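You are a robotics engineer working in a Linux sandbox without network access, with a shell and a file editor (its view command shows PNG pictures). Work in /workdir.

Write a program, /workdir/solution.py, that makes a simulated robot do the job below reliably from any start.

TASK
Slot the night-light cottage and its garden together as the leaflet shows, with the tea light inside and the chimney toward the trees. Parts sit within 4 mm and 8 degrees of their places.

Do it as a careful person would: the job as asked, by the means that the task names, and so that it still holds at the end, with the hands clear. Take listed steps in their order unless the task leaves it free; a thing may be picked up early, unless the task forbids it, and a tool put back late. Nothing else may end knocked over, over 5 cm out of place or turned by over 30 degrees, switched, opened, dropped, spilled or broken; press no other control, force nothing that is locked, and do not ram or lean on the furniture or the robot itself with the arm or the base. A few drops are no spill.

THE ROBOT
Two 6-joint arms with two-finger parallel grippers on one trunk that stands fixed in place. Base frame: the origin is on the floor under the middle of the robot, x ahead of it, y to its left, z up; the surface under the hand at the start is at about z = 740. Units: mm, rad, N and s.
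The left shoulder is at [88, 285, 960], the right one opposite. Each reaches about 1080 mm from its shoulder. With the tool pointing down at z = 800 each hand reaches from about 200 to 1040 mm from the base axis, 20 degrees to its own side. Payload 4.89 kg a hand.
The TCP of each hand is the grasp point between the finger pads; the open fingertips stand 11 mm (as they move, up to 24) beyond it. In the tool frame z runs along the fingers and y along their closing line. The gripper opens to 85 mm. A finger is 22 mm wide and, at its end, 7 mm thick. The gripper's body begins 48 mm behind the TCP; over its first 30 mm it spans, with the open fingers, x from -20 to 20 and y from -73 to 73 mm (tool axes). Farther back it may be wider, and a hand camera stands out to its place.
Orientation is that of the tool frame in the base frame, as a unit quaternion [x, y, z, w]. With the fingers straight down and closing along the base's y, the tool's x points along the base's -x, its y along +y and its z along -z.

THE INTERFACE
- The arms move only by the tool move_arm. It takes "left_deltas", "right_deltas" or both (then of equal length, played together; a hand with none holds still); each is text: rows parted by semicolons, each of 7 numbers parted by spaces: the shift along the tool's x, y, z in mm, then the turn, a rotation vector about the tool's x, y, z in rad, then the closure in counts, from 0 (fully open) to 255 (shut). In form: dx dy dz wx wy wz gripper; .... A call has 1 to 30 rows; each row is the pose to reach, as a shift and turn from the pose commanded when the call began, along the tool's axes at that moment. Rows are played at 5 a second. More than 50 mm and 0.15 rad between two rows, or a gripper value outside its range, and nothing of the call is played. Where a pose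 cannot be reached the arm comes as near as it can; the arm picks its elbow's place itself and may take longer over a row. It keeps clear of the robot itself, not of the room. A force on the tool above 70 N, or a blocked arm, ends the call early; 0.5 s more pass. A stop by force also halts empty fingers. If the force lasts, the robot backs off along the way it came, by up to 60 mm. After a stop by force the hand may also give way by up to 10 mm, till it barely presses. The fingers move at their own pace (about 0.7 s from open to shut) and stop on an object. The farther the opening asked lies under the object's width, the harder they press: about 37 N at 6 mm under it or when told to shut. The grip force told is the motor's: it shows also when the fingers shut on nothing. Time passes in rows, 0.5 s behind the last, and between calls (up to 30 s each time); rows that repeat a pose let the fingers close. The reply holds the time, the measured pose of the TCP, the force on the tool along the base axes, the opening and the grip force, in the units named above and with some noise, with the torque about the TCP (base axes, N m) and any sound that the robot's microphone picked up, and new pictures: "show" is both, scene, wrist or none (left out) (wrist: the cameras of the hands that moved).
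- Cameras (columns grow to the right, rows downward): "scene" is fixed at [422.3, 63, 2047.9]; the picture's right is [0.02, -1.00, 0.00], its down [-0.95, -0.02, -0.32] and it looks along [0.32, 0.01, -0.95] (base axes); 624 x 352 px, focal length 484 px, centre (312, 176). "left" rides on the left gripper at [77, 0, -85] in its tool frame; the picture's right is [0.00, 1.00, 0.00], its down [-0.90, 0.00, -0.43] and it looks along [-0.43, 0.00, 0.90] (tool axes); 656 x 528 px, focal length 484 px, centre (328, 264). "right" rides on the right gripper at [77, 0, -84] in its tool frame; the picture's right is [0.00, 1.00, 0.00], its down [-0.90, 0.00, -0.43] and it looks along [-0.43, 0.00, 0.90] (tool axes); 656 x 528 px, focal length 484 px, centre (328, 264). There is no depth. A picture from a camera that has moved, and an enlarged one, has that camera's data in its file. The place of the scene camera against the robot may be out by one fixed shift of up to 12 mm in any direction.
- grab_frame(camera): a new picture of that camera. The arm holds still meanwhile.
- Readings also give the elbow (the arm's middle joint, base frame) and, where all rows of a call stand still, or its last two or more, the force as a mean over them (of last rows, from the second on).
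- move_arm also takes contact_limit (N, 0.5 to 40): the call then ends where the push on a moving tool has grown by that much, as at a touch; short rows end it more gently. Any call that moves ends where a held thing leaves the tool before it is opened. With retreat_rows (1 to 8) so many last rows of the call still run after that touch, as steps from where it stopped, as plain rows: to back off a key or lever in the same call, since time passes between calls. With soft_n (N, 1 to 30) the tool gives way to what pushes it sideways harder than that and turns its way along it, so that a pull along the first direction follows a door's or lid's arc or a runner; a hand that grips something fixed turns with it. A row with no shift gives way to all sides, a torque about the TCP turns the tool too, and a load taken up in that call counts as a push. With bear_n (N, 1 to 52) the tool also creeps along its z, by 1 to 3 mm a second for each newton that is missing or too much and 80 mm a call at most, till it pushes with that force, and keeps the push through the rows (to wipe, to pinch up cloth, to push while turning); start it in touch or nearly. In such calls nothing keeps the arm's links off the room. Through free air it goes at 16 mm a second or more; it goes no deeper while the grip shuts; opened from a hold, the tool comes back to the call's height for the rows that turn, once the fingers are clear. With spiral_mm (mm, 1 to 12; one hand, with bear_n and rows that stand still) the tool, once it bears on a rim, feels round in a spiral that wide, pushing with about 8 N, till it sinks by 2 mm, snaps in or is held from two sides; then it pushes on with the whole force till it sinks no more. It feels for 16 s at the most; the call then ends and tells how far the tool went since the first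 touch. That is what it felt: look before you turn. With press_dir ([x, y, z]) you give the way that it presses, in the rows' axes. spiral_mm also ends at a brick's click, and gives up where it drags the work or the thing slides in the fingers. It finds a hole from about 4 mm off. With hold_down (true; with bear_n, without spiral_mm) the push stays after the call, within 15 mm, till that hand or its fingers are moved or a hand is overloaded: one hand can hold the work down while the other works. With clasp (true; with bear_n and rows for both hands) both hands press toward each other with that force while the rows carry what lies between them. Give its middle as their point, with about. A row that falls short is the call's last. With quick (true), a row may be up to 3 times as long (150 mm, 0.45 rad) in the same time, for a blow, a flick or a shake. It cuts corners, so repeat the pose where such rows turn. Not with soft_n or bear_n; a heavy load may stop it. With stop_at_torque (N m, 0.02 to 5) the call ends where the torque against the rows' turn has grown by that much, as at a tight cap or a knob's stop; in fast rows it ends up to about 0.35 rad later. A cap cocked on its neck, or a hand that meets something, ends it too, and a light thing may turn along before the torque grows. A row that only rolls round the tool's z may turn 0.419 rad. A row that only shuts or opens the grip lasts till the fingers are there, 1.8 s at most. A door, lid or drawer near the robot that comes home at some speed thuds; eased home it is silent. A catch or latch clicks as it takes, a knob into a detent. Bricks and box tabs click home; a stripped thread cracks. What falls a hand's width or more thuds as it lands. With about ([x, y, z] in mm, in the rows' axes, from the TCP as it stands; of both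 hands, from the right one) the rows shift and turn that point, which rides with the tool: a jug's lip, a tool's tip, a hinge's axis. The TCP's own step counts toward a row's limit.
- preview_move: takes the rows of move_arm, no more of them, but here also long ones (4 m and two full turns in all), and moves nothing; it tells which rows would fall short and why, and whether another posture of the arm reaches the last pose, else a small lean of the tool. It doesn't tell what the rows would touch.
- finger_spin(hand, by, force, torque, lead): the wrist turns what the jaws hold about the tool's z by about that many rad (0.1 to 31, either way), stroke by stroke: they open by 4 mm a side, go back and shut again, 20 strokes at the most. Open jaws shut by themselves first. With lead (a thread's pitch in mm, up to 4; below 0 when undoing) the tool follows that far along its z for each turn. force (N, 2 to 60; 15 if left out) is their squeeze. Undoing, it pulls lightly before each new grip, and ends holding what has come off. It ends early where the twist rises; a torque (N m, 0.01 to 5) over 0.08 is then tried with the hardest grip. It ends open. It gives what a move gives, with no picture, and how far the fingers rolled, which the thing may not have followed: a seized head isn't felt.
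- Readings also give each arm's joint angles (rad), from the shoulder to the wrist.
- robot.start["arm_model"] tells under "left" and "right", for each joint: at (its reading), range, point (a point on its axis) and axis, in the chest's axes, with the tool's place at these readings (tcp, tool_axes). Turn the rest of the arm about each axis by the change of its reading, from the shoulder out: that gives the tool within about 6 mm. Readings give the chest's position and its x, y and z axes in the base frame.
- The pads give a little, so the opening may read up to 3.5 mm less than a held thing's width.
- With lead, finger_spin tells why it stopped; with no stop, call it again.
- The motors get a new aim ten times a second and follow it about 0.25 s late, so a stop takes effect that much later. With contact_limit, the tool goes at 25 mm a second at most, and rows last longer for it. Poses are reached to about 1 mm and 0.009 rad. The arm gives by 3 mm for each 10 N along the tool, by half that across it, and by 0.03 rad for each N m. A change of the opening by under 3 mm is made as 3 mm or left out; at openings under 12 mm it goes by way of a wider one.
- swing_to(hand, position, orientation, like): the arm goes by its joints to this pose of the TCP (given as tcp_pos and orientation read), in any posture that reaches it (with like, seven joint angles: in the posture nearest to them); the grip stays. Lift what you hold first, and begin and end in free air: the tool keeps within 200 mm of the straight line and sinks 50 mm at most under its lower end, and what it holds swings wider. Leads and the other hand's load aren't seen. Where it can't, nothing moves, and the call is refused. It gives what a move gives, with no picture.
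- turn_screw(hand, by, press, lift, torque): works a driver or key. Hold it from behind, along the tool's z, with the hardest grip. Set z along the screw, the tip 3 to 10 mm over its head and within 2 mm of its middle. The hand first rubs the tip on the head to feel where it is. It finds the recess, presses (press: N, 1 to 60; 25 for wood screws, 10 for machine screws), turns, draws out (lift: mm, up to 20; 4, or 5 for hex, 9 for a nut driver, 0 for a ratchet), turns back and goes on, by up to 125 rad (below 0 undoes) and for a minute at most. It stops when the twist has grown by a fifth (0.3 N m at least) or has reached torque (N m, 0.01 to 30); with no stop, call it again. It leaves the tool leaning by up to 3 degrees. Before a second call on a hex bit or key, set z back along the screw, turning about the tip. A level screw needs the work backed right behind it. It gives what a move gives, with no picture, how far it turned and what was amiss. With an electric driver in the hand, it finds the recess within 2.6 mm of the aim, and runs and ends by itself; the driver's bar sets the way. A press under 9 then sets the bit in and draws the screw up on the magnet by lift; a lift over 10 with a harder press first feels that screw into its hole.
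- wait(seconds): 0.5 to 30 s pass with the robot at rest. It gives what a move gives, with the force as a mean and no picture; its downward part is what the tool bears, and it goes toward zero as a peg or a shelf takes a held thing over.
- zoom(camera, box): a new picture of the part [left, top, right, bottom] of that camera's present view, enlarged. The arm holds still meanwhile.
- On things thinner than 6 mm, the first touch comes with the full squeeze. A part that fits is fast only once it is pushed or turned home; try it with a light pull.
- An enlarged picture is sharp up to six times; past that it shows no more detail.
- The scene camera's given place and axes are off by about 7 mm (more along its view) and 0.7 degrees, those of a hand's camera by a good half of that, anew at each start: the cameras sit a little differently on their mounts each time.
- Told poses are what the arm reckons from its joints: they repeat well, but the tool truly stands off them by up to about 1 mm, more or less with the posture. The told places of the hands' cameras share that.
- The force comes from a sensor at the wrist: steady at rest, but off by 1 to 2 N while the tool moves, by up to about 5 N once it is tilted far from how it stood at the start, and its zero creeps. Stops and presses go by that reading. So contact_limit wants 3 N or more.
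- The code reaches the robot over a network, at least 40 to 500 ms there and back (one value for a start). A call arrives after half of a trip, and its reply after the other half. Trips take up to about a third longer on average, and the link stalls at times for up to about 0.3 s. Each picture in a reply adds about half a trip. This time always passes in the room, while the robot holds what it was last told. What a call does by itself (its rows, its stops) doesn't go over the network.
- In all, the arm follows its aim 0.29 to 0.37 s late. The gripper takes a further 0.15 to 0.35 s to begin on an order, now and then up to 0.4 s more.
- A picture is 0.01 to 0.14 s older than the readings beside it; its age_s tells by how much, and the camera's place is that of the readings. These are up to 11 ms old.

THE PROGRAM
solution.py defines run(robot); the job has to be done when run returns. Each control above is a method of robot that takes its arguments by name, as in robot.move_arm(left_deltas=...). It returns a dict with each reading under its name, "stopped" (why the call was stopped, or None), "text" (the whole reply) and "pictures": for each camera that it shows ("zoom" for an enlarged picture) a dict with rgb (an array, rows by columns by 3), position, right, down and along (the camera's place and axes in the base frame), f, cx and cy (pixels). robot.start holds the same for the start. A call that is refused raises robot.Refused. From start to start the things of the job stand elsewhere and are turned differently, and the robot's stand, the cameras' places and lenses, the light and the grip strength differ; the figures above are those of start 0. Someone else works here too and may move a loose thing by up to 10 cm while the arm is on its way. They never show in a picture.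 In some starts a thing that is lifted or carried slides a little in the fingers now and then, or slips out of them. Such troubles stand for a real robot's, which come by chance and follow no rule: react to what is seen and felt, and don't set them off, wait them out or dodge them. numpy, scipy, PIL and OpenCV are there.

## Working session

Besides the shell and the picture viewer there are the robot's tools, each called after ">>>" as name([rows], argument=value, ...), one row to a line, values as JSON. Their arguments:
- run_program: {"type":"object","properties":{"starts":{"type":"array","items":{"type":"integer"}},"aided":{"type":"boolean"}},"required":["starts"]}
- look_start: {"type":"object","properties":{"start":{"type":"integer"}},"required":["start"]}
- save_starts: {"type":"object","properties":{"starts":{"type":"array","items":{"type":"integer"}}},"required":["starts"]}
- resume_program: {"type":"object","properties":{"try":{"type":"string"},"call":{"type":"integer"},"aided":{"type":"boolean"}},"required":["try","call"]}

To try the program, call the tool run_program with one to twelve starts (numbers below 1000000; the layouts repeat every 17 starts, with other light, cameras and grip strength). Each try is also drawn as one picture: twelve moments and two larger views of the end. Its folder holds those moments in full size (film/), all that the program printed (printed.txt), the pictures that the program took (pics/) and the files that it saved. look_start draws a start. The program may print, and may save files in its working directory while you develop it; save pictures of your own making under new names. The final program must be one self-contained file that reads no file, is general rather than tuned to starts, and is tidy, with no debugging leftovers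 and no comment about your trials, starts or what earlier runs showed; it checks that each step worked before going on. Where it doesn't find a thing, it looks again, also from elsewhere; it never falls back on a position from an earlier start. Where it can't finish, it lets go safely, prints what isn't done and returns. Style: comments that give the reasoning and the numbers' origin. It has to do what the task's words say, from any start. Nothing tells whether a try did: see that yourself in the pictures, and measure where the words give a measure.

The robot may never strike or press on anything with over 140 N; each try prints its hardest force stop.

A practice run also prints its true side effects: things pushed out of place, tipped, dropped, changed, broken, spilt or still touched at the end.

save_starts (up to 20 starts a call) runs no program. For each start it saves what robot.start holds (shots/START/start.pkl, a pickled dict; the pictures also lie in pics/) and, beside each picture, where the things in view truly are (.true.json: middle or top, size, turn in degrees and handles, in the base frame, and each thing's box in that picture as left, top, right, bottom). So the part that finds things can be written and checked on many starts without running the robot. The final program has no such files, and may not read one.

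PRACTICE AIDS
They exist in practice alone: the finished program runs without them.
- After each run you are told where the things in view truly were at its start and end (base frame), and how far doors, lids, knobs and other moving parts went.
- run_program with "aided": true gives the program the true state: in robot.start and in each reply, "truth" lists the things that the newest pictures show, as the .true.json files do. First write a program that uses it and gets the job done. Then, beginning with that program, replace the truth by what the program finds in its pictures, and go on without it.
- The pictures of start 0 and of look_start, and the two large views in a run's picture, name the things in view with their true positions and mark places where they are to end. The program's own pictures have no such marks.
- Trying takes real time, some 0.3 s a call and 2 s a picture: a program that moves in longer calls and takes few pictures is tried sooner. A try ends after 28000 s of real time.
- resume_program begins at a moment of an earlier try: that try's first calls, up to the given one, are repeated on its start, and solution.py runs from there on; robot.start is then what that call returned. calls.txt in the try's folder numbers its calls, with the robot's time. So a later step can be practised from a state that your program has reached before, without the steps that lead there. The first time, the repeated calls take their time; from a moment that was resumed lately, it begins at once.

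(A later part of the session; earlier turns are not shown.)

```bash
cd /workdir; cat dev/src/g_grips.py dev/src/i_hands.py
```

```text
# ---------------------------------------------------------------- grips and places

# Where a plate is pinched by its faces near the top, as (x, z); the first is over its middle.
TOPS = {'door wall': [(0, 57), (22, 57), (-22, 57)], 'window wall': [(0, 57), (22, 57), (-22, 57)],
        'gable': [(0, 66), (18, 53), (-18, 53)], 'fence': [(0, 27), (10.5, 27), (-10.5, 27), (20, 27), (-20, 27)],
        'teal stem': [(0, 44)], 'green stem': [(0, 61)], 'teal crown': [(0, 54)], 'green crown': [(0, 73)]}
# A plate that lies flat is taken between two edges: the spot (x, z), the closing line and the width there.
EDGES = {'door wall': [(26, 33.25, Z, 66.5), (-26, 33.25, Z, 66.5)],
         'window wall': [(22, 33.25, Z, 66.5), (-22, 33.25, Z, 66.5)],
         'gable': [(0, 32, X, 80), (0, 14, X, 80)], 'fence': [(0, 18, X, 60), (10.5, 18.25, Z, 36.5), (-10.5, 18.25, Z, 36.5)],
         'teal stem': [(0, 12, X, 42), (0, 27.25, Z, 54.5)], 'green stem': [(0, 12, X, 50), (0, 36.25, Z, 72.5)],
         'teal crown': [(0, 3, X, 42), (0, 35, Z, 70)], 'green crown': [(0, 3, X, 50)]}


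class Grip:
    """The tool's pose G in a part's frame, with the part's width there. 'cost' ranks grips; a degree of tilt costs about 1."""

    def __init__(self, G, width, cost=0.0, fine=True):
        self.G, self.width, self.cost, self.fine = G, width, cost, fine      # only a fine grip can fit the part in
        self.opening = min(width + 11, 85)


def pinches(kind):
    """Ways to pinch a part: spot, closing line, width, way in, {fingertips' depth past the spot: cost}, whether fine."""
    if kind == 'tea light':
        return [((0, 0, 10), Y, 38, -Z, {1: 0, 6: 5}, True)]
    if kind == 'toadstool':
        return [((0, 0, 24.5), Y, 22, -Z, {6: 0, 3: 8}, True), ((0, 0, 7), Y, 8, Z, {3: 30}, False)]
    if kind == 'chimney':
        return [((0, 0, z), closing, width, -Z, {7: cost, 3: cost + 8}, z > 20) for closing, width in ((Y, 20), (X, 18))
                for z, cost in ((27, 0), (31, 6), (11, 6))] + [((0, 0, 22), Z, 44, X, {5: 30}, False)]
    if kind == 'roof':
        ways = [((x, 0, 54), Y, PLY, -Z, {7: abs(x), 4: 10 + abs(x)}, True) for x in (0, -12)]
        for side in (1, -1):
            slope = turn(X, -40 * side)[:3, :3]
            ways.append(((0, 39 * side, 9.4), slope @ Z, PLY, -side * slope @ Y, {8: 20}, False))
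            ways += [((53 * end, 30 * side, 17), slope @ Z, PLY, -end * X, {7: 30}, False) for end in (1, -1)]
        return ways
    ways = [((x, 0, z), Y, PLY, -Z, {9: 0.4 * abs(x), 5: 10 + 0.4 * abs(x)}, True) for x, z in TOPS[kind]]
    shape = SHAPES[kind]
    for inward in (X, -X, Z):
        points = shape.skin[0] * (1, 0, 1)
        rim = points[np.argmin(points @ inward + 0.15 * norm(points - shape.middle, axis=1))]
        ways.append((rim + 7 * inward, Y, PLY, inward, {7: 20}, False))
    # The fingertips stop half a millimetre short of the top that the plate lies on.
    return ways + [((x, 0, z), closing, width, Y, {2: 20 + 8 * k, 6: 15 + 8 * k}, False)
                   for k, (x, z, closing, width) in enumerate(EDGES[kind])]


@functools.lru_cache(maxsize=None)
def grips_of(kind):
    """All pinches, from every 15 degrees round the closing line, that don't run the gripper into the part itself."""
    grips, part = [], Room([SHAPES[kind].cloud], floor=-1e4)
    for spot, closing, width, inward, depths, fine in pinches(kind):
        for tilt, (depth, cost) in itertools.product(range(-180, 180, 15), depths.items()):
            if kind in TOPS and abs(tilt) > (75 if width == PLY else 15):
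                continue
            for sense in (1,) if kind in ROUND else (1, -1):
                G = tool_pose(spot, inward, sense * closing) @ turn(Y, tilt) @ shift(z=depth - fingertip(width))
                grip = Grip(G, width, cost, fine)
                if min(part.gripper(G, width + 2, 4) + part.gripper(G @ shift(z=-20), grip.opening, 4)) > 0.4:
                    grips.append(grip)
    return grips


def alike(kind):
    """The turns that leave a part the same."""
    return [turn(Z, a) for a in range(0, 360, 15 if kind in ROUND else 360 if kind == 'roof' else 180)]


class Place:
    """Where a part belongs on the base. It first meets what takes it 'depth' mm above there."""

    def __init__(self, kind, T, depth, needs=(), name=None):
        self.kind, self.T, self.depth, self.needs, self.name = kind, T, depth, needs, name or kind


def leaflet_steps():
    """The places in the leaflet's order."""
    cottage, across = shift(*COTTAGE, BASE_TOP), turn(Z, 90)
    light = Place('tea light', cottage @ shift(z=-RECESS_DEPTH), RECESS_DEPTH)
    walls = [Place(kind, cottage @ shift(0, y, -TAB), TAB) for kind, y in (('door wall', -WALL_Y), ('window wall', WALL_Y))]
    gables = [Place('gable', cottage @ shift(x) @ across, 56, walls, name)
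              for x, name in ((-GABLE_X, 'outer gable'), (GABLE_X, 'inner gable'))]
    # The ribs under the roof drop 13 mm between the gables' tips; the notch in the ridge is toward the trees.
    roof = Place('roof', cottage @ shift(z=ROOF_RISE), 13, gables + [light])
    chimney = Place('chimney', roof.T @ shift(NOTCH_X, 0, 39.7), 21.3, [roof])
    stems = [Place(colour + ' stem', shift(*spot, BASE_TOP - TAB), TAB) for colour, spot in TREES.items()]
    crowns = [Place(colour + ' crown', shift(*spot, BASE_TOP) @ across, SHAPES[stem.kind].high[2] - TAB, [stem])
              for stem, (colour, spot) in zip(stems, TREES.items())]
    garden = [Place(kind, shift(*spot, BASE_TOP - TAB), TAB, name='%s %d' % (kind, k + 1))
              for kind, spots in (('toadstool', TOADSTOOLS), ('fence', FENCES)) for k, spot in enumerate(spots)]
    return [light] + walls + gables + [roof, chimney] + stems + crowns + garden


HOVER = 12.0         # a part waits this far over its first touch while it is measured
APPROACH = 42.0      # the fingers come and go along their own axis over this length
LIFT = 16.0          # a part is first lifted this far straight up, clear of a rack's slot


class Planner:
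    """Chooses hands and grips for one part, by reach, by room, and by how upright the tool can stay."""

    def __init__(self, arms, things, part):
        self.arms, self.part = arms, part
        self.room = Room(thing.cloud for thing in things if thing is not part)

    def strain(self, hand, T, tilt_cost):
        arm, tilt = self.arms[hand], math.degrees(math.acos(min(1.0, max(-1.0, -T[2, 2]))))
        spare = arm.spare(T) if tilt < 72 else -1
        if spare < 0:
            return np.inf
        return tilt_cost * tilt + 0.4 * max(0, 30 - spare) + 0.05 * abs(arm.roll(T)) + 0.08 * max(0, -arm.side * T[1, 3])

    def crowding(self, hand, grip, T, rise):
        """The cost of having little room at T, on the fingers' way to it, and on the part's way up from it."""
        arm, worst = self.arms[hand], 0.0
        stages = [(T @ shift(z=-back), grip.opening) for back in (0, APPROACH / 2, APPROACH)]
        for stage, opening in stages + [(moved(T, up * Z), grip.width) for up in np.linspace(0, rise, int(rise / 20) + 2)]:
            if arm.spare(stage) < 0:
                return np.inf
            pads, rest = self.room.gripper(stage, opening, 8)
            if pads < 0.2 or rest < 1.5 or self.room.balls(arm.links(stage)[-9:], LINK_RADIUS) < 8:
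                return np.inf
            worst = max(worst, 6 * (4 - pads), 8 * (7 - rest))
        return worst

    def options(self, hands, grips, poses, tilt_cost, rise):
        """For each hand and grip: a lower bound of its cost, and a function for its true cost and the part's best pose."""
        def best(hand, grip, ranked):
            found = np.inf, None
            for strain, k in ranked:
                if strain < found[0]:
                    found = min(found, (strain + self.crowding(hand, grip, poses[k] @ grip.G, rise), poses[k]), key=lambda e: e[0])
            return found
        table = {}
        for hand, grip in itertools.product(hands, grips):
            ranked = sorted((self.strain(hand, T @ grip.G, tilt_cost), k) for k, T in enumerate(poses))
            if ranked[0][0] < np.inf:
                table[hand, grip] = ranked[0][0], functools.lru_cache(functools.partial(best, hand, grip, ranked))
        return table

    def takes(self, hands=HANDS):
        poses = [self.part.T @ same for same in alike(self.part.kind)]
        return self.options(hands, grips_of(self.part.kind), poses, 0.5, LIFT)

    def puts(self, target, depth, hands=HANDS, grips=None):
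        grips = grips or [grip for grip in grips_of(self.part.kind) if grip.fine]
        grips = [grip for grip in grips if angle(target[:3, :3] @ grip.G[:3, 2], -Z) < 55]
        return self.options(hands, grips, [target @ same for same in alike(self.part.kind)], 1.0, depth + HOVER)

    def stands(self, poses, hands=HANDS, grips=None):
        """The ways to stand the part upright at one of the poses."""
        grips = [grip for grip in grips or grips_of(self.part.kind) if angle(grip.G[:3, 2], -Z) < 65]
        return self.options(hands, grips, poses, 0.5, LIFT) if poses else {}

    @staticmethod
    def ranked(*tables, most=1):
        """The cheapest hands and grips that all tables allow, as (cost, hand, grip, the part's pose by each table)."""
        keys = [key for key in tables[0] if all(key in table for table in tables)]
        found = []
        for bound, key in sorted(((key[1].cost + sum(table[key][0] for table in tables), key) for key in keys), key=lambda e: e[0]):
            if len(found) >= most and bound >= found[most - 1][0]:
                break
            if all(table[key][1]()[0] < np.inf for table in tables):
                costs, poses = zip(*[table[key][1]() for table in tables])
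                found = sorted(found + [(key[1].cost + sum(costs), *key, *poses)], key=lambda e: e[0])
        return found[:most]

    def meeting(self, hand, first, second):
        """A pose of the part in the air at which 'hand' holds it by the first grip and the other hand by the second."""
        a, b, side = first[:3, 2], second[:3, 2], self.arms[hand].side
        if not 40 < angle(a, b) < 140:
            return np.inf, None
        # Both tools lean alike from their own sides, then the pair is turned and tipped until both arms are at ease.
        level, best = inv(tool_pose(self.part.shape.middle, -(a + b), side * (b - a))), (np.inf, None)
        for yaw, ahead, aside in itertools.product((0, 25, -25, 50, -50), (0, -20, 15), (0, 20, -20)):
            T = shift(660, 0, TABLE + 190) @ turn(Y, ahead) @ turn(X, aside) @ turn(Z, yaw) @ level
            stages = [(hand, T @ first), (OTHER[hand], T @ second)]
            cost = sum(self.strain(who, tool, 0.1) + self.strain(who, tool @ shift(z=-80), 0.1) for who, tool in stages) / 2
            if (cost < best[0] and all(min(self.room.gripper(tool, 85)) > 20 for _, tool in stages)
                    and between_arms(self.arms, dict(stages)) > 15):
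                best = cost, T
        return best

    def handovers(self, takes, puts):
        """The cheapest way to pass the part on: (cost, the take, the put, the second grip's pose, the meeting)."""
        best, pairs = (np.inf,), [(take, put) for take in takes for put in puts if take[1] != put[1]]
        clouds = {take[2]: Room([apply(take[2].G, gripper_cloud(round(o))) for o in (take[2].width, take[2].opening)], -1e4)
                  for take in takes}
        for take, put in sorted(pairs, key=lambda pair: pair[0][0] + pair[1][0]):
            if take[0] + put[0] + 15 >= best[0]:
                break
            for same in alike(self.part.kind)[::3 if self.part.kind in ROUND else 1]:
                second, room = same @ put[2].G, clouds[take[2]]
                least = min(room.gripper(second, put[2].opening, 10))
                if least > 3 and min(room.gripper(second @ shift(z=-25), put[2].opening, 4)
                                     + room.gripper(take[2].G @ shift(z=25) @ inv(take[2].G) @ second, put[2].width, 4)) > 2:
                    cost, T = self.meeting(take[1], take[2].G, second)
                    best = min(best, (take[0] + put[0] + cost + 6 * (10 - least), take, put, second, T), key=lambda e: e[0])
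        return best


def between_arms(arms, tools):
    """The room between each arm's links and the whole of the other arm."""
    return min(norm(arms[hand].links(tools[hand])[:, None] - arms[OTHER[hand]].bulk(tools[OTHER[hand]]), axis=2).min()
               for hand in HANDS) - 2 * LINK_RADIUS


# ---------------------------------------------------------------- handling things

TOUCH = 5.0          # newtons that count as a touch; the force reads 1 to 2 N off while the tool moves
# How far (mm) and by how many degrees a held part is supposed to have slid, when it isn't seen where it was gripped.
SLIDES = ((0, 0), (6, 0), (0, 12), (0, -12), (12, 0), (6, 14), (6, -14), (0, 27), (0, -27), (6, 42), (6, -42))


class Hands(Mover):
    """Grips, measures, passes on, sets down and draws near."""

    def __init__(self, robot):
        super().__init__(robot)
        self.slid = {}                   # how far each board has been drawn
        self.front = None                # the least x at which the table is known to be there

    def planner(self, part):
        return Planner(self.arms, self.scene.known(), part)

    def back_off(self, hand):
        self.follow(hand, [self.aims[hand] @ shift(z=-APPROACH)], pace=12)

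    def close_on(self, hand, part, grip):
        """Runs the open fingers in from their waiting place and grips."""
        T = part.T @ grip.G
        self.steer(hand, T @ shift(z=6 - APPROACH))
        self.steer(hand, T, contact_limit=TOUCH)
        if gap(self.tool(hand), T)[0] < 3:
            self.open_to(hand, max(grip.width - 8, 0))       # 6 mm under the width gives the full squeeze
            if self.holds(hand, grip.width):
                self.loads[hand], part.state, part.on = (part, grip), 'held', None
                return
            self.open_to(hand, max(grip.opening, self.opening(hand) + 6))
        self.back_off(hand)
        raise Trouble('the fingers did not get hold of the %s' % part.kind)

    def release(self, hand, state):
        part, grip = self.loads.pop(hand)
        part.state = state
        self.open_to(hand, grip.opening)
        self.back_off(hand)

    def take(self, part, plan, views):
        """Picks a part up as planned, after a last look from just over it. Returns the hand."""
        (_, hand, grip, part.T), scene = plan[:4], self.scene
        planned = part.T
        self.open_to(hand, grip.opening)
        self.travel(hand, planned @ grip.G @ shift(z=-APPROACH))
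        close = self.view(hand)
        close.slack = 0                  # this camera rides with the fingers, so its picture sets the aim
        there = scene.confirm(part, [close] + views) and gap(planned, part.T)[0] < 5
        if not there or fit([close], scene.known(), [part], [], (1.5,))[0][0] < 0.35:
            raise Trouble('the %s is no longer where it was' % part.kind)
        self.close_on(hand, part, grip)
        self.follow(hand, [moved(self.aims[hand], LIFT * Z)], pace=6)
        return hand

    def gauge(self, hand, views, against=()):
        """Measures how the load lies in the fingers, and the base and the parts in 'against' with it.

        The first view sets the frame. Whatever its camera is off by then moves load and base alike.
        """
        (part, grip), scene, tool = self.loads[hand], self.scene, self.tool(hand)
        pads, before, best = tool @ shift(z=fingertip(grip.width) - 6), scene.poses(), (-np.inf, 0, None)
        views[0].slack, wobble = 0, 1.5 if part.kind in TOPS else 4
        for sunk, turned in SLIDES:
            scene.restore(before)
            part.T = moved(pads @ turn(Y, turned) @ inv(pads) @ tool @ inv(grip.G), -sunk * Z)
            # Flat pads leave a part free to slide between them and to turn about their closing line, and little else.
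            freedoms = [Freedom([(part, pads)], (4, 1.5, 4), (wobble, 6, wobble))] + [scene.freedom(thing) for thing in against]
            share, length = fit(views, scene.known(), [part, *against], freedoms, (4, 2, 1, 0.7))[0]
            best = max(best, ((2 * share - 1) * length, share, scene.poses()), key=lambda result: result[0])
            if share > 0.72:
                break
        scene.restore(best[2] if best[1] >= SURE else before)
        if best[1] < SURE:
            raise Trouble('the %s could not be made out in the fingers' % part.kind)
        self.loads[hand] = part, Grip(inv(part.T) @ tool, grip.width)

    def hand_over(self, hand, plan):
        """Passes the load to the other hand in the air."""
        (part, grip), other, (_, _, put, G, meeting) = self.loads[hand], OTHER[hand], plan
        second = Grip(G, put[2].width)
        self.park(other)
        self.open_to(other, second.opening)
        self.travel(hand, meeting @ grip.G)
        self.travel(other, meeting @ G @ shift(z=-80))
        for back in (APPROACH + 10, APPROACH):
            self.gauge(hand, [self.view(other), self.view(hand)])
            if min(Room([self.hand_cloud(hand)], -1e4).gripper(part.T @ G, second.opening)) < 1:
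                raise Trouble('the %s has slid, and the other hand has no room' % part.kind)
            self.steer(other, part.T @ G @ shift(z=-back))
        self.close_on(other, part, second)
        self.release(hand, 'held')
        self.back_off(hand)
        self.park(hand)

    def table_poses(self, part, R, avoid=()):
        """Poses on free spots of the table, near the robot's middle if can be, with the part turned as R but for its heading."""
        fixtures = np.vstack([thing.cloud for thing in self.scene.known() if thing.kind in BOARDS])
        # Only between the things that were found on it is the table known to be there.
        low, high = fixtures.min(0), fixtures.max(0)
        spots = np.array(list(itertools.product(np.arange(self.front + 25, high[0], 20), np.arange(low[1] - 60, high[1] + 60, 20))))
        free = cKDTree(np.vstack(self.scene.clouds(part) + list(avoid))[:, :2]).query(spots)[0] - part.shape.radius
        worth = np.minimum(free, 45) - 0.08 * norm(spots - (720, 0), axis=1)
        turned = pose(R=R) @ pose(-part.shape.middle)
        height = TABLE - apply(turned, part.shape.corners)[:, 2].min()
        return [shift(*spots[k], height) @ turn(Z, heading) @ turned
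                for k in np.argsort(-worth)[:120:8] if free[k] > 12 for heading in range(0, 360, 45)]

    def set_down(self, hand, avoid=()):
        """Stands the load on a free spot of the table, or lays it there as it is held."""
        part, grip = self.loads[hand]
        planner = self.planner(part)
        for R in (np.eye(3), part.T[:3, :3]):
            poses = self.table_poses(part, R, avoid)
            plan = poses and planner.ranked(planner.options([hand], [grip], poses, 0.5, LIFT))
            if plan:
                T = plan[0][3] @ grip.G
                self.travel(hand, moved(T, LIFT * Z))
                self.follow(hand, [moved(T, -3 * Z)], pace=3, contact_limit=3.5)
                return self.release(hand, 'resting')
        raise Trouble('there is no spot to set the %s down' % part.kind)

    def set_aside(self, part, avoid=()):
        views, planner = self.review(part), self.planner(part)
        takes = planner.takes(self.free_hands(part.middle))
        plan = planner.ranked(takes, planner.stands(self.table_poses(part, np.eye(3), avoid))) or planner.ranked(takes)
        if not plan:
            raise Trouble('the %s is in the way and can not be gripped' % part.kind)
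        self.set_down(self.take(part, plan[0], views), avoid)

    def in_the_way(self, board, by):
        """The things that a board would come within 8 mm of, and nearer than it is, if it slid so."""
        steps, blockers = np.linspace(0, 1, 12)[:, None, None] * (by @ board.T[:3, :3])[:2], []
        for thing in self.scene.known(board):
            if thing.on is not board and thing.state in ('resting', 'leaning'):
                gaps = np.min(np.max(np.abs(apply(inv(board.T), thing.cloud[::3])[:, :2] - steps) - board.shape.high[:2], axis=2), axis=1)
                blockers += [thing] * bool(gaps.min() < min(8, gaps[0] - 0.5))
        return blockers

    def draw_near(self, board, goals):
        """Slides a board so that the hands reach the goals (hand, point) on it. False if that isn't worth while."""
        def shortfall(by):
            return sum(max(0, 15 - self.arms[hand].stretch(point + by, -Z)) for hand, point in goals)
        # The base is the work itself; any other board has to stay within 5 cm of where it stood.
        span, step = (160, 10) if board is self.scene.base else (45, 5)
        shifts = [np.array([x, y, 0.0]) for x in range(-span, 1, step) for y in range(-span, span + 1, step)]
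        slid = 0 if board is self.scene.base else self.slid.get(board, 0)
        shifts = [by for by in shifts if norm(by + slid) <= span - 2 and board.cloud[:, 0].min() + by[0] > self.front]
        best = shortfall(0) - 12, None, []
        for cost, by in sorted(((shortfall(by) + 0.2 * norm(by), by) for by in shifts), key=lambda entry: entry[0]):
            blockers = self.in_the_way(board, by) if cost < best[0] else None
            if blockers is not None and not any(thing.kind in FIXTURES for thing in blockers):
                best = min(best, (cost + 40 * len(blockers), by, blockers), key=lambda entry: entry[0])
        _, by, blockers = best
        if by is None:
            return False
        for thing in blockers:
            self.set_aside(thing, [board.cloud + by * share for share in (0.5, 1)])
        self.drag(board, by)
        return True

    def drag(self, board, by):
        """Slides a board with the shut fingers pressed on a bare spot of its top."""
        scene, views = self.scene, self.review(board)
        if self.in_the_way(board, by):
            raise Trouble('the %s has no room to slide' % board.kind)
        riders = [thing for thing in scene.known() if thing.on is board]
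        with_riders, without = Room(scene.clouds(board)), Room(scene.clouds(board, *riders))
        top = board.shape.skin[0][board.shape.skin[0][:, 2] > board.shape.high[2] - 0.5]
        top = top[cKDTree(board.shape.edges[0]).query(top)[0] > 12]
        for spot, hand, heading in itertools.product(sorted(top[::5], key=norm), self.free_hands(board.middle), range(0, 360, 45)):
            T, arm = moved(board.T @ pose(spot) @ turn(Z, heading) @ turn(X, 180), fingertip(0) * Z), self.arms[hand]
            if (min(arm.spare(moved(T, APPROACH * Z)), arm.spare(moved(T, by))) > 3 and abs(arm.roll(T)) < 120
                    and min(with_riders.gripper(T, 0) + with_riders.gripper(moved(T, APPROACH * Z), 0)) > 6
                    and min(min(without.gripper(moved(T, by * share), 0)) for share in (0.33, 0.67, 1)) > 10):
                break
        else:
            raise Trouble('the %s has no spot to press on' % board.kind)
        start = board.T
        self.open_to(hand, 0)
        self.travel(hand, moved(T, APPROACH * Z))
        if not scene.confirm(board, [self.view(hand)]) or gap(start, board.T)[0] > 4:
            raise Trouble('the %s is no longer where it was' % board.kind)
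        self.follow(hand, [moved(T, -4 * Z)], pace=5, contact_limit=TOUCH)
        # Under 30 N the pads grip the board far better than the table does, so it follows them.
        pressed = self.aims[hand]
        self.play(hand, [moved(pressed, by * share) for share in np.clip(np.linspace(-0.25, 1.08, 30), 0, 1)], bear_n=30)
        went = (self.tool(hand) - pressed)[:3, 3] * (1, 1, 0)
        for thing in [board] + riders:
            thing.T = moved(thing.T, went)
        self.slid[board] = self.slid.get(board, 0) + went
        self.back_off(hand)
        self.review(board)
```

```bash
cd /workdir; cat dev/src/j_job.py dev/src/e_scene.py
```

```text
# ---------------------------------------------------------------- the job

class Job(Hands):
    """Fills the places one by one, as the leaflet shows."""

    def __init__(self, robot):
        super().__init__(robot)
        self.places, self.filled = leaflet_steps(), {}

    def supports(self, place):
        return [need for need in place.needs if need in self.filled and need.kind != 'tea light']

    def target(self, place):
        """Where the place is now: on the base, and as the parts that take it lean in their slots."""
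        nominal = self.scene.base.T @ place.T
        offsets = [untwist(inv(nominal) @ self.filled[need].T @ inv(need.T) @ place.T) for need in self.supports(place)]
        return nominal @ twist(np.mean(offsets or [np.zeros(6)], axis=0))

    def seat(self, part, place):
        """Counts the part as in its place if it is well inside the 4 mm and 8 degrees that are asked for."""
        nominal = self.scene.base.T @ place.T
        T = min((part.T @ same for same in alike(part.kind)), key=lambda T: gap(T, nominal)[1])
        degrees = angle(T[:3, 2], nominal[:3, 2]) if part.kind in ROUND else gap(T, nominal)[1]
        if norm(part.middle - apply(nominal, part.shape.middle)) > 3.2 or degrees > 6.5:
            return False
        part.T, part.state, part.on, self.filled[place] = T, 'slotted', self.scene.base, part
        return True

    def spare_parts(self, kind):
        """The parts not yet fitted: first any that has gone astray, then the nearest."""
        parts = [thing for thing in self.scene.things if thing.kind == kind and thing not in self.filled.values()]
        return sorted(parts, key=lambda part: (part.state != 'lost', part.state == 'slotted', part.middle[0]))

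    def bring_base(self):
        """Draws the base to where the hand on each part's side reaches that part's place."""
        goals = [(HANDS[int(self.spare_parts(place.kind)[0].middle[1] < 0)],
                  apply(self.target(place), SHAPES[place.kind].high * Z) + APPROACH * Z)
                 for place in self.places if place not in self.filled and place.kind not in ROUND]
        return self.draw_near(self.scene.base, goals)

    def bring_rack(self, part):
        rack = part.on
        return rack is not None and rack.kind in RACKS and self.draw_near(rack, [
            (HANDS[int(rack.middle[1] < 0)], apply(rider.T, rider.shape.high * Z) + APPROACH * Z)
            for rider in self.scene.known() if rider.on is rack])

    def passing(self, planner, takes, place):
        """The plan for handing a part over from one of the takes, or None."""
        plan = planner.handovers(takes, planner.ranked(planner.puts(self.target(place), place.depth), most=80))
        return plan if plan[0] < np.inf else None

    def fetch(self, place):
        """Picks up a part for the place, if can be with the grip that fits it in."""
        scene = self.scene
        part = self.spare_parts(place.kind)[0]
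        for thing in scene.known(part):
            if thing.on is scene.base and thing.state != 'slotted' and thing not in self.filled.values():
                self.set_aside(thing)
        for _ in range(3):
            views, planner = self.review(part), self.planner(part)
            if self.seat(part, place):
                return
            takes = planner.takes()
            plan = planner.ranked(takes, planner.puts(self.target(place), place.depth))
            if plan and plan[0][0] < 130 or not (self.bring_base() or self.bring_rack(part)):
                break
        else:
            raise Trouble('the %s is still hard to reach' % part.kind)
        # Otherwise it needs a new grip on the way: a block is stood on the table for that, a plate handed over.
        if not plan and part.kind not in TOPS:
            plan = planner.ranked(takes, planner.stands(self.table_poses(part, np.eye(3))))
        if not plan:
            takes = planner.ranked(takes, most=80)
            passing = self.passing(planner, takes, place)
            plan = [passing[1]] if passing else takes
        if not plan:
            raise Trouble('the %s can not be gripped where it is' % part.kind)
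        self.take(part, plan[0], views)

    def can_put(self, hand, place):
        """Whether the hand can fit its load in as it holds it; if so, the load's frame is turned to match the place's."""
        (part, grip), target = self.loads[hand], self.target(place)
        planner = self.planner(part)
        plan = planner.ranked(planner.puts(target, place.depth, [hand], [grip]))
        if plan:
            same = inv(target) @ plan[0][3]
            part.T, self.loads[hand] = part.T @ inv(same), (part, Grip(same @ grip.G, grip.width))
        return bool(plan)

    def grip_anew(self, hand, place):
        part, grip = self.loads[hand]
        planner = self.planner(part)
        stands = part.kind not in TOPS and planner.ranked(planner.stands(self.table_poses(part, np.eye(3)), [hand], [grip]))
        passing = not stands and self.passing(planner, [(0, hand, grip)], place)
        if passing:
            self.hand_over(hand, passing)
        else:
            self.set_down(hand)

    def over(self, hand, place, height):
        """The tool's pose that holds the load so high over its place."""
        return self.target(place) @ shift(z=height) @ self.loads[hand][1].G

    def bring(self, hand, place):
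        """Carries the load over its place, and has the other hand watch it there from the side."""
        (part, grip), scene, other = self.loads[hand], self.scene, OTHER[hand]
        hover, seat = self.over(hand, place, place.depth + HOVER), self.over(hand, place, 0)
        points = np.vstack([apply(T @ inv(grip.G), part.shape.cloud) for T in (hover, seat)])
        # It stays over all that stands on the base until the base has been seen again.
        top = max(thing.cloud[:, 2].max() for thing in scene.group(scene.base))
        self.travel(hand, hover, stay_at=seat[2, 3] - points[:, 2].min() + top + 10)
        middle = points.mean(0)
        hiding = np.vstack([thing.cloud for thing in scene.group(scene.base)] + [self.hand_cloud(hand, hover)])
        own = (hover @ CAMERA)[:3, 3] - middle
        self.aim([other], middle, lambda away: exposure(points, hiding, away) * min(angle(away, own) / 60, 1),
                 [self.tool(hand), hover, seat, seat @ shift(z=-APPROACH)])
        views, start = [self.view(hand), self.view(other)], scene.base.T
        scene.refresh(views)
        if not scene.confirm(scene.base, views):
            self.hunt(scene.base)
        if max(gap(start, scene.base.T)) > 6:
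            raise Trouble('the base has been moved')
        self.gauge(hand, views)
        self.travel(hand, self.over(hand, place, place.depth + HOVER))

    def both_views(self, hand, part):
        return [self.view(hand), self.view(OTHER[hand], part.middle - 10 * Z, part.shape.radius + 40)]

    def line_up(self, hand, place):
        """Measures the hovering load against its place, and corrects until little is left."""
        against = [self.scene.base] + [self.filled[need] for need in self.supports(place)]
        for _ in range(3):
            self.gauge(hand, self.both_views(hand, self.loads[hand][0]), against)
            T = self.over(hand, place, place.depth + HOVER)
            if max(gap(self.tool(hand), T)) < 2.5:
                return
            pads, rest = self.planner(self.loads[hand][0]).room.gripper(self.over(hand, place, 0), self.loads[hand][1].width)
            if min(pads, rest) < -0.5 or self.arms[hand].spare(T) < -2:
                raise Trouble('it can not be fitted in as it is held')
            self.steer(hand, T)

    def lower(self, hand, place):
        """Lowers the load into its place, by feel where it catches. True if it went home."""
        part, target = self.loads[hand][0], self.target(place)

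        def height():
            return apply(inv(target), part.T[:3, 3])[2]
        for clear in (7, 4, 2):
            self.steer(hand, self.over(hand, place, place.depth + clear))
        self.follow(hand, [self.over(hand, place, -3)], pace=4, contact_limit=TOUCH)
        if height() > 2:
            # The slots leave 0.2 mm a side, less than the arm's steps, so a part often lands on the rim.
            down = list(-target[:3, 2] @ self.aims[hand][:3, :3])
            self.play(hand, [self.aims[hand]] * 5, bear_n=10, press_dir=down, spiral_mm=4)
        return height() < 2

    def fit_in(self, hand, place):
        part = self.loads[hand][0]
        self.bring(hand, place)
        for _ in range(3):
            self.line_up(hand, place)
            if self.lower(hand, place):
                break
            self.follow(hand, [self.over(hand, place, place.depth + HOVER)], pace=6)
        else:
            raise Trouble('it does not go in')
        self.release(hand, 'slotted')
        part.on = self.scene.base
        if not (self.scene.confirm(part, self.both_views(hand, part)) and self.seat(part, place)):
            part.state = 'leaning'
            raise Trouble('it is not seen to sit in its place')

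    def fill(self, place):
        """Works at one place, from whatever state a mishap has left, until it is filled or eight attempts have failed."""
        mishaps = 0
        for _ in range(30):
            if place in self.filled or mishaps == 8:
                return
            try:
                hand = next(iter(self.loads), None)
                if hand is None:
                    self.fetch(place)
                elif self.loads[hand][0].kind != place.kind or mishaps in (3, 6):
                    mishaps += 1
                    self.set_down(hand)
                elif self.can_put(hand, place):
                    self.fit_in(hand, place)
                else:
                    self.grip_anew(hand, place)
            except Trouble as trouble:
                mishaps += 1
                print('%s: %s' % (place.name, trouble))

    def inspect(self):
        """Looks at the work from four sides. A place whose part is plainly not in it counts as empty again."""
        scene, group = self.scene, self.scene.group(self.scene.base)
        views = self.look(np.vstack([thing.cloud for thing in group]), 4, 170, group)
        scene.refresh(views)
        for place, part in list(self.filled.items()):
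            share, length = fit(views, scene.known(), [part, scene.base], [scene.freedom(part)], (4, 2, 1))[0]
            if length > 4 * part.shape.radius and (share < 0.4 or not self.seat(part, place)):
                print('%s: it no longer sits in its place' % place.name)
                del self.filled[place]
                part.state = 'leaning'

    def work(self):
        self.get_bearings()
        self.front = min(cloud[:, 0].min() for cloud in self.scene.clouds())
        for _ in range(3):
            for place in self.places:
                if all(need in self.filled for need in place.needs):
                    self.fill(place)
            self.put_down_loads()
            self.inspect()
            if len(self.filled) == len(self.places):
                break

    def put_down_loads(self):
        for hand in list(self.loads):
            with contextlib.suppress(Trouble):
                self.set_down(hand)


def run(robot):
    job = Job(robot)
    try:
        job.work()
    except (Trouble, robot.Refused) as trouble:
        print('Stopped: %s' % trouble)
    with contextlib.suppress(Trouble, robot.Refused):
        job.put_down_loads()
        for hand in HANDS:
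            job.park(hand)
    undone = [place.name for place in job.places if place not in job.filled]
    print('Not done: ' + ', '.join(undone) if undone else 'Done: all parts were seen in their places.')


# ---------------------------------------------------------------- what is where

SURE = 0.55          # the pictures bear out 0.7 to 0.95 of a thing's edges where it is, and under 0.4 elsewhere


def pooled(scores):
    """One share and one length for several things."""
    total = sum(length for _, length in scores)
    return sum(share * length for share, length in scores) / max(total, 1), total


class Scene:
    """The things on the table, as the pictures last showed them."""

    def __init__(self):
        self.things = []
        # Large things come first: once known, they no longer mislead the search for the small ones.
        for kind in ('base', 'leaflet', 'wall rack', 'tree rack', 'roof', 'tray', 'tea light', 'toadstool', 'toadstool', 'chimney'):
            lead = Thing(kind, np.eye(4), state='lost')
            self.things += [lead] + [Thing(plate_kind, shift(x, y, RACK_FLOOR), state='slotted', on=lead)
                                     for plate_kind, x, y in RACKS.get(kind, ())]
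        self.base, self.leaflet = self.things[:2]

    def group(self, thing):
        """A thing and what is slotted in it."""
        return [thing] + [other for other in self.things if other.on is thing and other.state == 'slotted']

    def known(self, *without):
        lost = [member for thing in self.things if thing.state == 'lost' for member in self.group(thing)]
        return [thing for thing in self.things if thing not in lost and thing not in without]

    def clouds(self, *without):
        return [thing.cloud for thing in self.known(*without)]

    def poses(self):
        return {thing: thing.T for thing in self.things}

    def restore(self, poses, things=None):
        for thing in things or self.things:
            thing.T = poses[thing]

    def put(self, thing, T):
        change = T @ inv(thing.T)
        for member in self.group(thing):
            member.T = change @ member.T

    def freedom(self, thing):
        """How a thing may stand off its reckoned pose."""
        if thing.state == 'resting':
            return sliding(self.group(thing), 8, 0 if thing.kind in ROUND and abs(thing.T[2, 2]) > 0.9 else 10)
        if thing.state == 'slotted':     # a plate can lean in its slot, and slide along a rack's
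            return Freedom([(thing, thing.T)], (5, 0.5, 0.5), (3, 1, 1)) if thing.on.kind in RACKS else floating(thing, 1.5, 3)
        return floating(thing, 6, 15)

    def confirm(self, thing, views):
        """Refines the pose of a thing and of the board that it is slotted in; False if the views don't show it there."""
        leads = [thing.on, thing] if thing.state == 'slotted' else [thing]
        before, targets = self.poses(), self.group(leads[0])
        scores = dict(zip(targets, fit(views, self.known(), targets, [self.freedom(lead) for lead in leads], (5, 2.5, 1.2, 0.8))))
        share, length = pooled([scores[member] for member in self.group(thing)])
        if share < SURE or length < 20:
            self.restore(before)
        return share >= SURE and length >= 20

    def can_lean(self, thing):
        """Whether something holds the thing up so, and it is not sunk in the table or, unless upright in a slot, in a board."""
        cloud = thing.cloud
        floor = TABLE if thing.T[2, 2] > 0.97 else ground(cloud, self.known(thing))
        return np.min(cloud[:, 2] - floor) > -2.5 and cKDTree(cloud).query(np.vstack(self.clouds(thing) + [Z]))[0].min() < 6

    def attempt(self, thing, T, state, views):
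        """Fits a thing from a guessed pose. Returns its merit (edge borne out less edge missed), share, pose and state."""
        self.put(thing, T)
        thing.state, group = state, self.group(thing)
        showing = [view for view in views if view.inside(view.project(thing.middle)[0], -thing.shape.radius / 2)]
        showing = sorted(showing, key=lambda view: view.project(thing.middle)[1] / view.f)[:4]
        reaches = (25, 12, 6, 3, 1.5) if thing.kind == 'leaflet' else (6, 3, 1.5, 1)
        share, length = pooled(fit(showing, self.known(), group, [self.freedom(thing)], reaches))
        if length < 2 * thing.shape.radius or state == 'leaning' and not self.can_lean(thing):
            share = 0
        # A pose that is free to tilt can always fit a little better, so it has to win clearly.
        return (2 * share - 1) * length * (0.85 if state == 'leaning' else 1), share, thing.T, state

    def lookalikes(self, thing, T):
        """The poses that are easily taken for T: turned round or over, and those laid flat that nearly lie so."""
        shape, known = thing.shape, self.known(*self.group(thing))
        bulk = pose(shape.middle * (1, 1, 0) + Z * (8.3 if thing.kind == 'tea light' else shape.middle[2]))
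        turns = [turn(Z, a) for a in range(0, 360, 90 if thing.kind == 'chimney' else 180 if thing.kind in ('base', 'roof', 'tray') else 360)]
        turns += [] if thing.kind in FIXTURES + ('roof',) else [turn(X, 180) @ same for same in turns]
        for guess in [T @ bulk @ same @ inv(bulk) for same in turns]:
            if thing.kind not in FIXTURES:
                yield guess, 'leaning'
            downs = shape.rests[0][shape.rests[1] > 0] @ guess[:3, :3].T
            down, middle = downs[downs[:, 2].argmin()], apply(guess, shape.middle)
            if angle(down, -Z) < 15:
                flat = pose(middle) @ turn(unit(np.cross(down, -Z)), angle(down, -Z)) @ pose(-middle) @ guess
                floor = TABLE if thing.kind in FIXTURES else ground(middle[None], known)[0]
                yield moved(flat, Z * (floor - apply(flat, shape.corners)[:, 2].min())), 'resting'

    def find(self, thing, views, near=None, radius=0):
        """Looks for a thing anywhere in the views, or near a point. If it isn't there, nothing changes."""
        before, state, group = self.poses(), thing.state, self.group(thing)
        search = Search(views, self.known(*group), group, near, radius)
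        guesses = [(T, 'leaning' if way == 'leaning' else 'resting')
                   for way in (['upright'] if thing.kind in FIXTURES else ['upright', 'lying', 'leaning']) for T in search.best(way)]
        guesses.append((thing.T, 'resting' if thing.kind in FIXTURES or state == 'resting' else 'leaning'))
        best = max((self.attempt(thing, *guess, views) for guess in guesses), key=lambda result: result[0])
        if best[1] > 0.4:
            best = max([best] + [self.attempt(thing, *guess, views) for guess in self.lookalikes(thing, best[2])],
                       key=lambda result: result[0])
        if best[1] < SURE:
            self.restore(before)
            thing.state = state
            return False
        self.put(thing, best[2])
        under = [board for board in self.known(thing) if thing.kind not in FIXTURES and ground(thing.middle[None], [board])[0] > TABLE]
        thing.state, thing.on = best[3], (under + [None])[0]
        return True

    def refresh(self, views):
        """Checks all that the views show and follows what has been moved. Returns what has gone from sight."""
        leads = [thing for thing in self.known(self.leaflet) if thing.state in ('resting', 'leaning')]
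        before, targets = self.poses(), [member for lead in leads for member in self.group(lead)]
        scores = dict(zip(targets, fit(views, self.known(), targets, [self.freedom(lead) for lead in leads], (5, 2.5, 1.2))))
        strays = []
        for lead in leads:
            share, length = pooled([scores[member] for member in self.group(lead)])
            # A glimpse from afar is no better than what is known, unless it shows a real change.
            if share < SURE or length < 3 * lead.shape.radius or gap(before[lead], lead.T)[0] < 2:
                self.restore(before, self.group(lead))
            if share < 0.4 and length > 3 * lead.shape.radius:
                strays.append((lead, share))
        return [lead for lead, share in strays if not self.find(lead, views, lead.middle, 130 + lead.shape.radius) and share < 0.25]
```

```bash
cd /workdir; cat dev/x_log.py; tail -n 90 runs/014_start22/log.txt | cut -c1-220
```

```text
# ---- dev logging
import pickle as _pk, time as _tm, traceback as _tb
np.set_printoptions(precision=1, suppress=True, linewidth=200)
_J = {}; _N = [0]; _F = []
def _log(*a):
    j = _J.get('job')
    with open('log.txt', 'a') as f: print('%4d #%d' % (j.now['time_s'] if j else 0, _N[0]), *a, file=f)
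def _d6(T): return untwist(T) * [1, 1, 1, 57.3, 57.3, 57.3]
def _state(j):
    S = j.scene.things
    return dict(things=[(t.kind, t.T, t.state, S.index(t.on) if t.on else None) for t in S], fixes=j.fixes, casts=j.casts, front=j.front,
                loads={h: (S.index(p), g.G, g.width) for h, (p, g) in j.loads.items()}, filled={j.places.index(p): S.index(t) for p, t in j.filled.items()},
                aims=dict(j.aims), counts=dict(j.counts), slid={S.index(b): v for b, v in j.slid.items()}, now={k: v for k, v in j.now.items() if k not in ('pictures', 'truth')}, call=_N[0])
def _dump(tag, views=(), thing=None):
    j = _J['job']; name = '%s_%04d.pkl' % (tag, _N[0])
    if views and len([f for f in _J.setdefault('dumps', [])]) > 40: return
    if views: _J['dumps'].append(name)
    V = [dict(rgb=v.rgb, told=v.told, T=v.T, f=v.f, centre=v.centre, cast=v.cast, slack=v.slack, hand=v.hand, tool=v.tool, hands=[(h.T, h.shape.key) for h in v.hands]) for v in views]
    _pk.dump((_state(j), V, j.scene.things.index(thing) if thing else None), open(name, 'wb'))
_gs = gripper_shape
def gripper_shape(o, own):
    s = _gs(o, own); s.key = (o, own); return s
_fit = fit
def fit(*a, **k):
    r = _fit(*a, **k); _F[:] = r; return r
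def _sc(): return ' '.join('%.2f/%d' % x for x in _F[:4])
def _wrap(cls, name, after=None, before=None):
    old = getattr(cls, name)
    def new(self, *a, **k):
        pre = before(self, *a) if before else None
        try: r = old(self, *a, **k)
        except Trouble as t:
            if not getattr(t, 'seen', 0):
                t.seen = 1; _log('TROUBLE in', name, t, _sc(), '|', str(_J['job'].now.get('stopped'))[:150], [round(_J['job'].opening(h), 1) for h in HANDS])
                _dump('trouble', a[1] if name == 'gauge' else ())
            raise
        if after: after(self, r, pre, *a, **k)
        return r
    setattr(cls, name, new)
_wrap(Job, 'get_bearings', lambda j, r, p: (_log('bearings', [_d6(j.fixes[h]) for h in HANDS], [(t.kind[:6], t.state[0], *map(int, t.middle[:2])) for t in j.scene.things if t.state != 'slotted']), _dump('world')))
_wrap(Job, 'fill', None, lambda j, p: p not in j.filled and (_log('=====', p.name), _dump('step')))
_wrap(Job, 'calibrate', lambda j, r, p, h, v: _log('cal', h, r, _sc()))
_wrap(Job, 'take', None, lambda j, part, pl, v: _log('take', part.kind, part.state, part.middle, 'tilt %d' % angle(part.T[:3, 2], Z), pl[1], 'cost %d' % pl[0], 'tool tilt %d' % angle((pl[3] @ pl[2].G)[:3, 2], -Z), 'w', pl[2].width))
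_wrap(Job, 'close_on', lambda j, r, p, h, part, g: _log(' closed', round(j.opening(h), 1), 'off', _d6(inv(j.tool(h)) @ p)[:3], j.now[h + '_wrist_force']), lambda j, h, part, g: part.T @ g.G)
def _ga(j, r, G, h, views, against=()):
    _log(' gauge', _sc(), 'slid', _d6(inv(G) @ j.loads[h][1].G))
    if _F[0][0] < .7: _dump('weak', views, j.loads[h][0])
_wrap(Job, 'gauge', _ga, lambda j, h, *a: j.loads[h][1].G)
def _pl(j, r, p, h, poses, **o):
    if j.loads.get(h) and ('contact_limit' in o or 'bear_n' in o) and _J.get('place'):
        _log('  spiral' if 'spiral_mm' in o else '  touch', _d6(inv(j.target(_J['place'])) @ j.loads[h][0].T), j.now[h + '_wrist_force'], str(r)[30:75], 'depth', _J['place'].depth)
    elif r and 'contact_limit' not in o: _log('  STOP', h, r[:150])
_wrap(Mover, 'play', _pl)
def _lo(j, h, p): _J['place'] = p
_wrap(Job, 'lower', lambda j, r, *a: _J.pop('place'), _lo)
_wrap(Job, 'seat', lambda j, r, p, part, pl: norm(part.middle - apply(j.scene.base.T @ pl.T, part.shape.middle)) < 15 and _log(' seat', pl.name, r, _d6(min((inv(j.scene.base.T @ pl.T) @ part.T @ s for s in alike(part.kind)), key=lambda T: -np.trace(T))), _sc()[:9]))
_wrap(Scene, 'confirm', lambda s, r, p, t, v: r or (_log(' NOT confirmed', t.kind, _sc()), _dump('confirm', v, t)))
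def _fi(s, r, p, t, v, *a):
    if 'world' in _J and (not r or norm(p - t.middle) > 3): _log(' find', t.kind, r, t.state, t.middle - p, 'tilt %d' % angle(t.T[:3, 2], Z)); _dump('find', v, t)
_wrap(Scene, 'find', _fi, lambda s, t, *a: t.middle)
_wrap(Scene, 'refresh', lambda s, r, p, v: [_log(' moved', t.kind, _d6(inv(p[t]) @ t.T)) for t in s.things if t.state != 'slotted' and gap(p[t], t.T)[0] > 2], lambda s, v: s.poses())
for _n in ('hunt', 'set_down', 'hand_over', 'drag', 'set_aside', 'inspect'):
    _wrap(Job, _n, None, lambda j, *a, n=_n: _log(n.upper(), *[getattr(x, 'kind', x) for x in a if isinstance(x, (Thing, str, np.ndarray))]))
for _n in ('travel', 'aim', 'fetch', 'fit_in', 'review'): _wrap(Job, _n)
_init = Job.__init__
def _new_init(j, robot):
    class R:
        def __getattr__(s, n):
            a = getattr(robot, n)
            if n not in ('move_arm', 'zoom', 'grab_frame'): return a
            def f(**k):
                _N[0] += 1; return a(**k)
            return f
    _init(j, R()); _J['job'] = j
Job.__init__ = _new_init
_gb = Job.get_bearings
def _new_gb(j):
    if '_RESUME' not in globals(): _gb(j)
    else:
        st = _pk.loads(_RESUME); S = j.scene.things
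        for t, (k, T, s, on) in zip(S, st['things']): t.T, t.state, t.on = T, s, None if on is None else S[on]
        j.fixes, j.casts, j.slack, j.counts, j.aims = st['fixes'], st['casts'], .7, st['counts'], st['aims']
        j.loads = {h: (S[i], Grip(G, w)) for h, (i, G, w) in st['loads'].items()}; j.filled = {j.places[p]: S[t] for p, t in st['filled'].items()}
        j.slid = {S[b]: v for b, v in st['slid'].items()}; _N[0] = st['call']
    _J['world'] = 1
Job.get_bearings = _new_gb
_run = run
def run(robot):
    t0 = _tm.time()
    try: _run(robot)
    except Exception: _log(_tb.format_exc()); _dump('crash'); raise
    finally: _log('END wall %d cpu %d' % (_tm.time() - t0, _tm.process_time())); _dump('end')
 893 #390 take toadstool resting [1071.  -251.   757.1] tilt 0 right cost 67 tool tilt 30 w 22
 907 #396  closed 21.6 off [-0.4  0.9  0.5] [0.5, 1.8, 0.5]
 924 #402  gauge 0.79/158 slid [-0.3  0.3 -0.5  0.4  2.  -0. ]
 937 #407  gauge 0.91/87 0.95/1445 slid [ 0.2 -0.1 -0.4  0.1  0.1  0. ]
 943 #411   touch [-0.1  0.4 -0.8  0.4  0.  -0.1] [-0.2, 1.4, 4.5]  depth 10.5
 947 #415  seat toadstool 2 True [-0.1  0.9 -0.4  2.5  0.2 -0.2] 0.95/1641
 947 #415 ===== fence 1
 954 #418 take fence slotted [ 814.4 -354.2  762.7] tilt 0 right cost 40 tool tilt 0 w 5.0
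 968 #424  closed 4.8 off [-0.4 -0.2  0.1] [0.5, -0.7, 0.5]
 983 #430  moved tree rack [-1.8 -1.3  0.   0.  -0.   0. ]
 983 #430  gauge 0.96/468 slid [-0.5 -0.5  0.   0.3 -0.   0.2]
 987 #433  gauge 0.92/495 0.92/1600 slid [ 0.1  0.1  0.4 -0.3 -0.1 -0.1]
 993 #437   touch [ 0.1 -0.1  0.   0.  -0.2  0. ] [0.6, -0.4, 0.6]  the force on the tool changed by as much as  depth 10.5
 997 #441  seat fence 1 True [ 0.1 -0.1 -0.1 -0.   0.1 -0.1] 0.92/1645
 997 #441 ===== fence 2
1010 #445 take fence slotted [ 816.  -264.4  762.7] tilt 0 right cost 33 tool tilt 0 w 5.0
1025 #451  closed 4.8 off [0.3 0.1 0.2] [0.0, 0.0, 0.0]
1035 #456  moved tree rack [-1.9 -2.1  0.  -0.  -0.   0.2]
1035 #456  gauge 0.92/435 slid [-0.1 -0.7 -0.2 -0.1 -0.1 -0.5]
1040 #459  gauge 0.89/501 0.94/1764 slid [-0.   0.3  0.3  0.2 -0.2  0.4]
1046 #463   touch [-0.4  0.2 -0.1 -0.1  0.1  0.1] [0.6, -0.5, 0.9]  the force on the tool changed by as much as  depth 10.5
1049 #467  seat fence 2 True [-0.3 -0.1 -0.1  0.1 -0.   0.2] 0.93/1772
1049 #467 ===== fence 3
1063 #471 take fence slotted [ 854.2 -309.6  762.8] tilt 0 right cost 37 tool tilt 14 w 5.0
1078 #477  closed 4.8 off [0.1 0.3 0.6] [1.7, -0.1, -0.1]
1093 #483  gauge 0.93/526 slid [-0.9 -0.6 -0.8  0.1 -0.2  0. ]
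1097 #486  gauge 0.92/501 0.95/1257 slid [-0.   0.3  0.4 -0.2 -0.1 -0.1]
1103 #490   touch [-0.3  0.5 -0.1  0.1  0.1 -0.1] [0.3, -0.3, 0.9]  the force on the tool changed by as much as  depth 10.5
1107 #494  seat fence 3 True [-0.3  0.3 -0.1  0.2 -0.1 -0.2] 0.97/1314
1107 #494 INSPECT
1152 #506  seat door wall True [-0.2  0.1 -0.3 -0.1  0.1  0.3] 0.72/348 
1152 #506  seat inner gable True [ 0.6  0.  -0.2 -0.8  0.3  0.4] 0.84/438 
1152 #506  seat roof True [-0.8  0.3 -0.  -0.1  0.   0.3] 0.88/2946
1152 #506  seat chimney True [-0.9  0.7 -0.4  0.   0.1  0. ] 0.93/821 
1152 #506  seat teal stem True [-0.4  0.3  0.  -0.1 -0.   0.1] 0.91/581 
1152 #506  seat green stem True [-0.3 -0.1 -0.1 -0.  -0.1  0.7] 0.86/705 
1152 #506  seat teal crown True [ 0.4  0.6 -0.  -0.   0.1  1.2] 0.95/734 
1152 #506  seat green crown True [ 0.1  0.5 -0.1 -0.1  0.   1. ] 0.94/919 
1152 #506  seat toadstool 1 False [-2.8  1.3  0.2  2.9  5.9  0.1] 0.97/171 
1152 #506  seat toadstool 2 True [-1.4  2.   0.2  4.7  3.4 -0.1] 0.92/213 
1152 #506  seat fence 1 True [-0.  -0.1 -0.1  0.   0.1  0. ] 0.80/1234
1152 #506  seat fence 2 True [-0.3 -0.  -0.1  0.1 -0.2  0.3] 0.80/1153
1152 #506  seat fence 3 True [-0.4  0.4 -0.2  0.1  0.  -0.1] 0.75/1427
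1152 #506 ===== toadstool 1
1173 #511  moved toadstool [  4.6  -2.2   0.3  -5.1 -10.5   0.1]
1173 #511  seat toadstool 1 True [ 1.8 -1.2  0.3 -2.4 -4.5  0.2] 0.43/241
1173 #511 INSPECT
1219 #522  seat door wall True [ 0.   0.1  0.1  0.1 -0.   0.3] 0.83/309 
1219 #522  seat inner gable True [ 0.6 -0.3  0.3 -0.7 -0.2 -0. ] 0.83/386 
1219 #522  seat roof True [-0.8  0.4 -0.  -0.   0.1  0.3] 0.92/3102
1219 #522  seat chimney True [-0.8  0.6 -0.5 -0.1  0.  -0.1] 0.93/803 
1219 #522  seat teal stem True [-0.3  0.3  0.   0.  -0.2 -0.1] 0.94/474 
1219 #522  seat green stem True [-0.4 -0.  -0.   0.1 -0.1  0.6] 0.95/700 
1219 #522  seat teal crown True [0.4 0.7 0.  0.  0.  1.1] 0.96/706 
1219 #522  seat green crown True [-0.   0.6 -0.   0.   0.1  0.9] 0.95/919 
1219 #522  seat toadstool 2 False [-1.9  2.4  0.2  5.5  4.6 -0.1] 0.92/220 
1219 #522  seat fence 1 True [ 0.1  0.  -0.2  0.2  0.  -0. ] 0.74/1208
1219 #522  seat fence 2 True [-0.4 -0.1 -0.2  0.   0.1  0.2] 0.74/1266
1219 #522  seat fence 3 True [-0.4  0.3 -0.2  0.1 -0.  -0.1] 0.80/1287
1219 #522  seat toadstool 1 True [ 0.6 -1.9 -0.2 -4.8 -2.3  0.2] 0.89/197 
1219 #522 ===== toadstool 2
1236 #526  seat toadstool 2 False [-2.2  2.9  0.3  6.3  6.3 -0. ] 0.55/237
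1236 #526 take toadstool leaning [695.5 -67.9 762.7] tilt 8 right cost 59 tool tilt 22 w 22
1253 #532  closed 21.9 off [ 0.1 -0.   0.3] [0.3, 1.7, 0.0]
1255 #533 TROUBLE in travel the right hand has no clear way 0.88/70 | None [85.2, 21.9]
1255 #533 TROUBLE in travel the right hand has no clear way 0.88/70 | None [85.2, 21.9]
1255 #533 TROUBLE in travel the right hand has no clear way 0.88/70 | None [85.2, 21.9]
1255 #533 SET_DOWN right
1255 #533 TROUBLE in travel the right hand has no clear way 0.88/70 | None [85.2, 21.9]
1255 #533 TROUBLE in travel the right hand has no clear way 0.88/70 | None [85.2, 21.9]
1255 #533 SET_DOWN right
1255 #533 TROUBLE in travel the right hand has no clear way 0.88/70 | None [85.2, 21.9]
1255 #533 SET_DOWN right
1255 #533 TROUBLE in travel the right hand has no clear way 0.88/70 | None [85.2, 21.9]
1255 #533 INSPECT
1280 #541  seat door wall True [-0.1  0.3 -0.4  0.2  0.2  0.5] 0.63/507 
1280 #541  seat outer gable True [ 0.2  0.2 -0.1  0.4  0.  -0. ] 0.66/422 
1280 #541  seat roof True [-0.8  0.4 -0.1 -0.  -0.1  0.3] 0.90/2662
1280 #541  seat chimney True [-0.6  0.7 -0.5 -0.1 -0.3 -0.9] 0.89/777 
1280 #541  seat teal stem True [-0.4  0.3  0.1  0.1 -0.3 -0.3] 0.87/196 
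1280 #541  seat green stem True [-0.1  0.   0.1  0.1 -0.3  0.8] 0.81/234 
1280 #541  seat teal crown True [ 0.6  0.5 -0.1 -0.3 -0.   1.5] 0.81/361 
1280 #541  seat green crown True [-0.   0.4 -0.6 -0.1  0.2  1.1] 0.91/455 
1280 #541  seat fence 1 True [ 0.1 -0.1 -0.2 -0.1  0.1 -0.1] 0.71/1541
1280 #541  seat fence 2 True [-0.3 -0.2 -0.2 -0.3  0.1  0.1] 0.75/1198
1280 #541  seat fence 3 True [-0.3  0.3 -0.1  0.1 -0.2 -0.3] 0.83/634 
1280 #541  seat toadstool 1 False [ 2.4 -1.8  0.1 -4.3 -5.8  0.4] 0.80/230 
1280 #541 SET_DOWN right
1291 #542 TROUBLE in travel the right hand has no clear way 0.80/230 0.90/4740 | None [85.2, 21.9]
1291 #542 END wall 996 cpu 130
```

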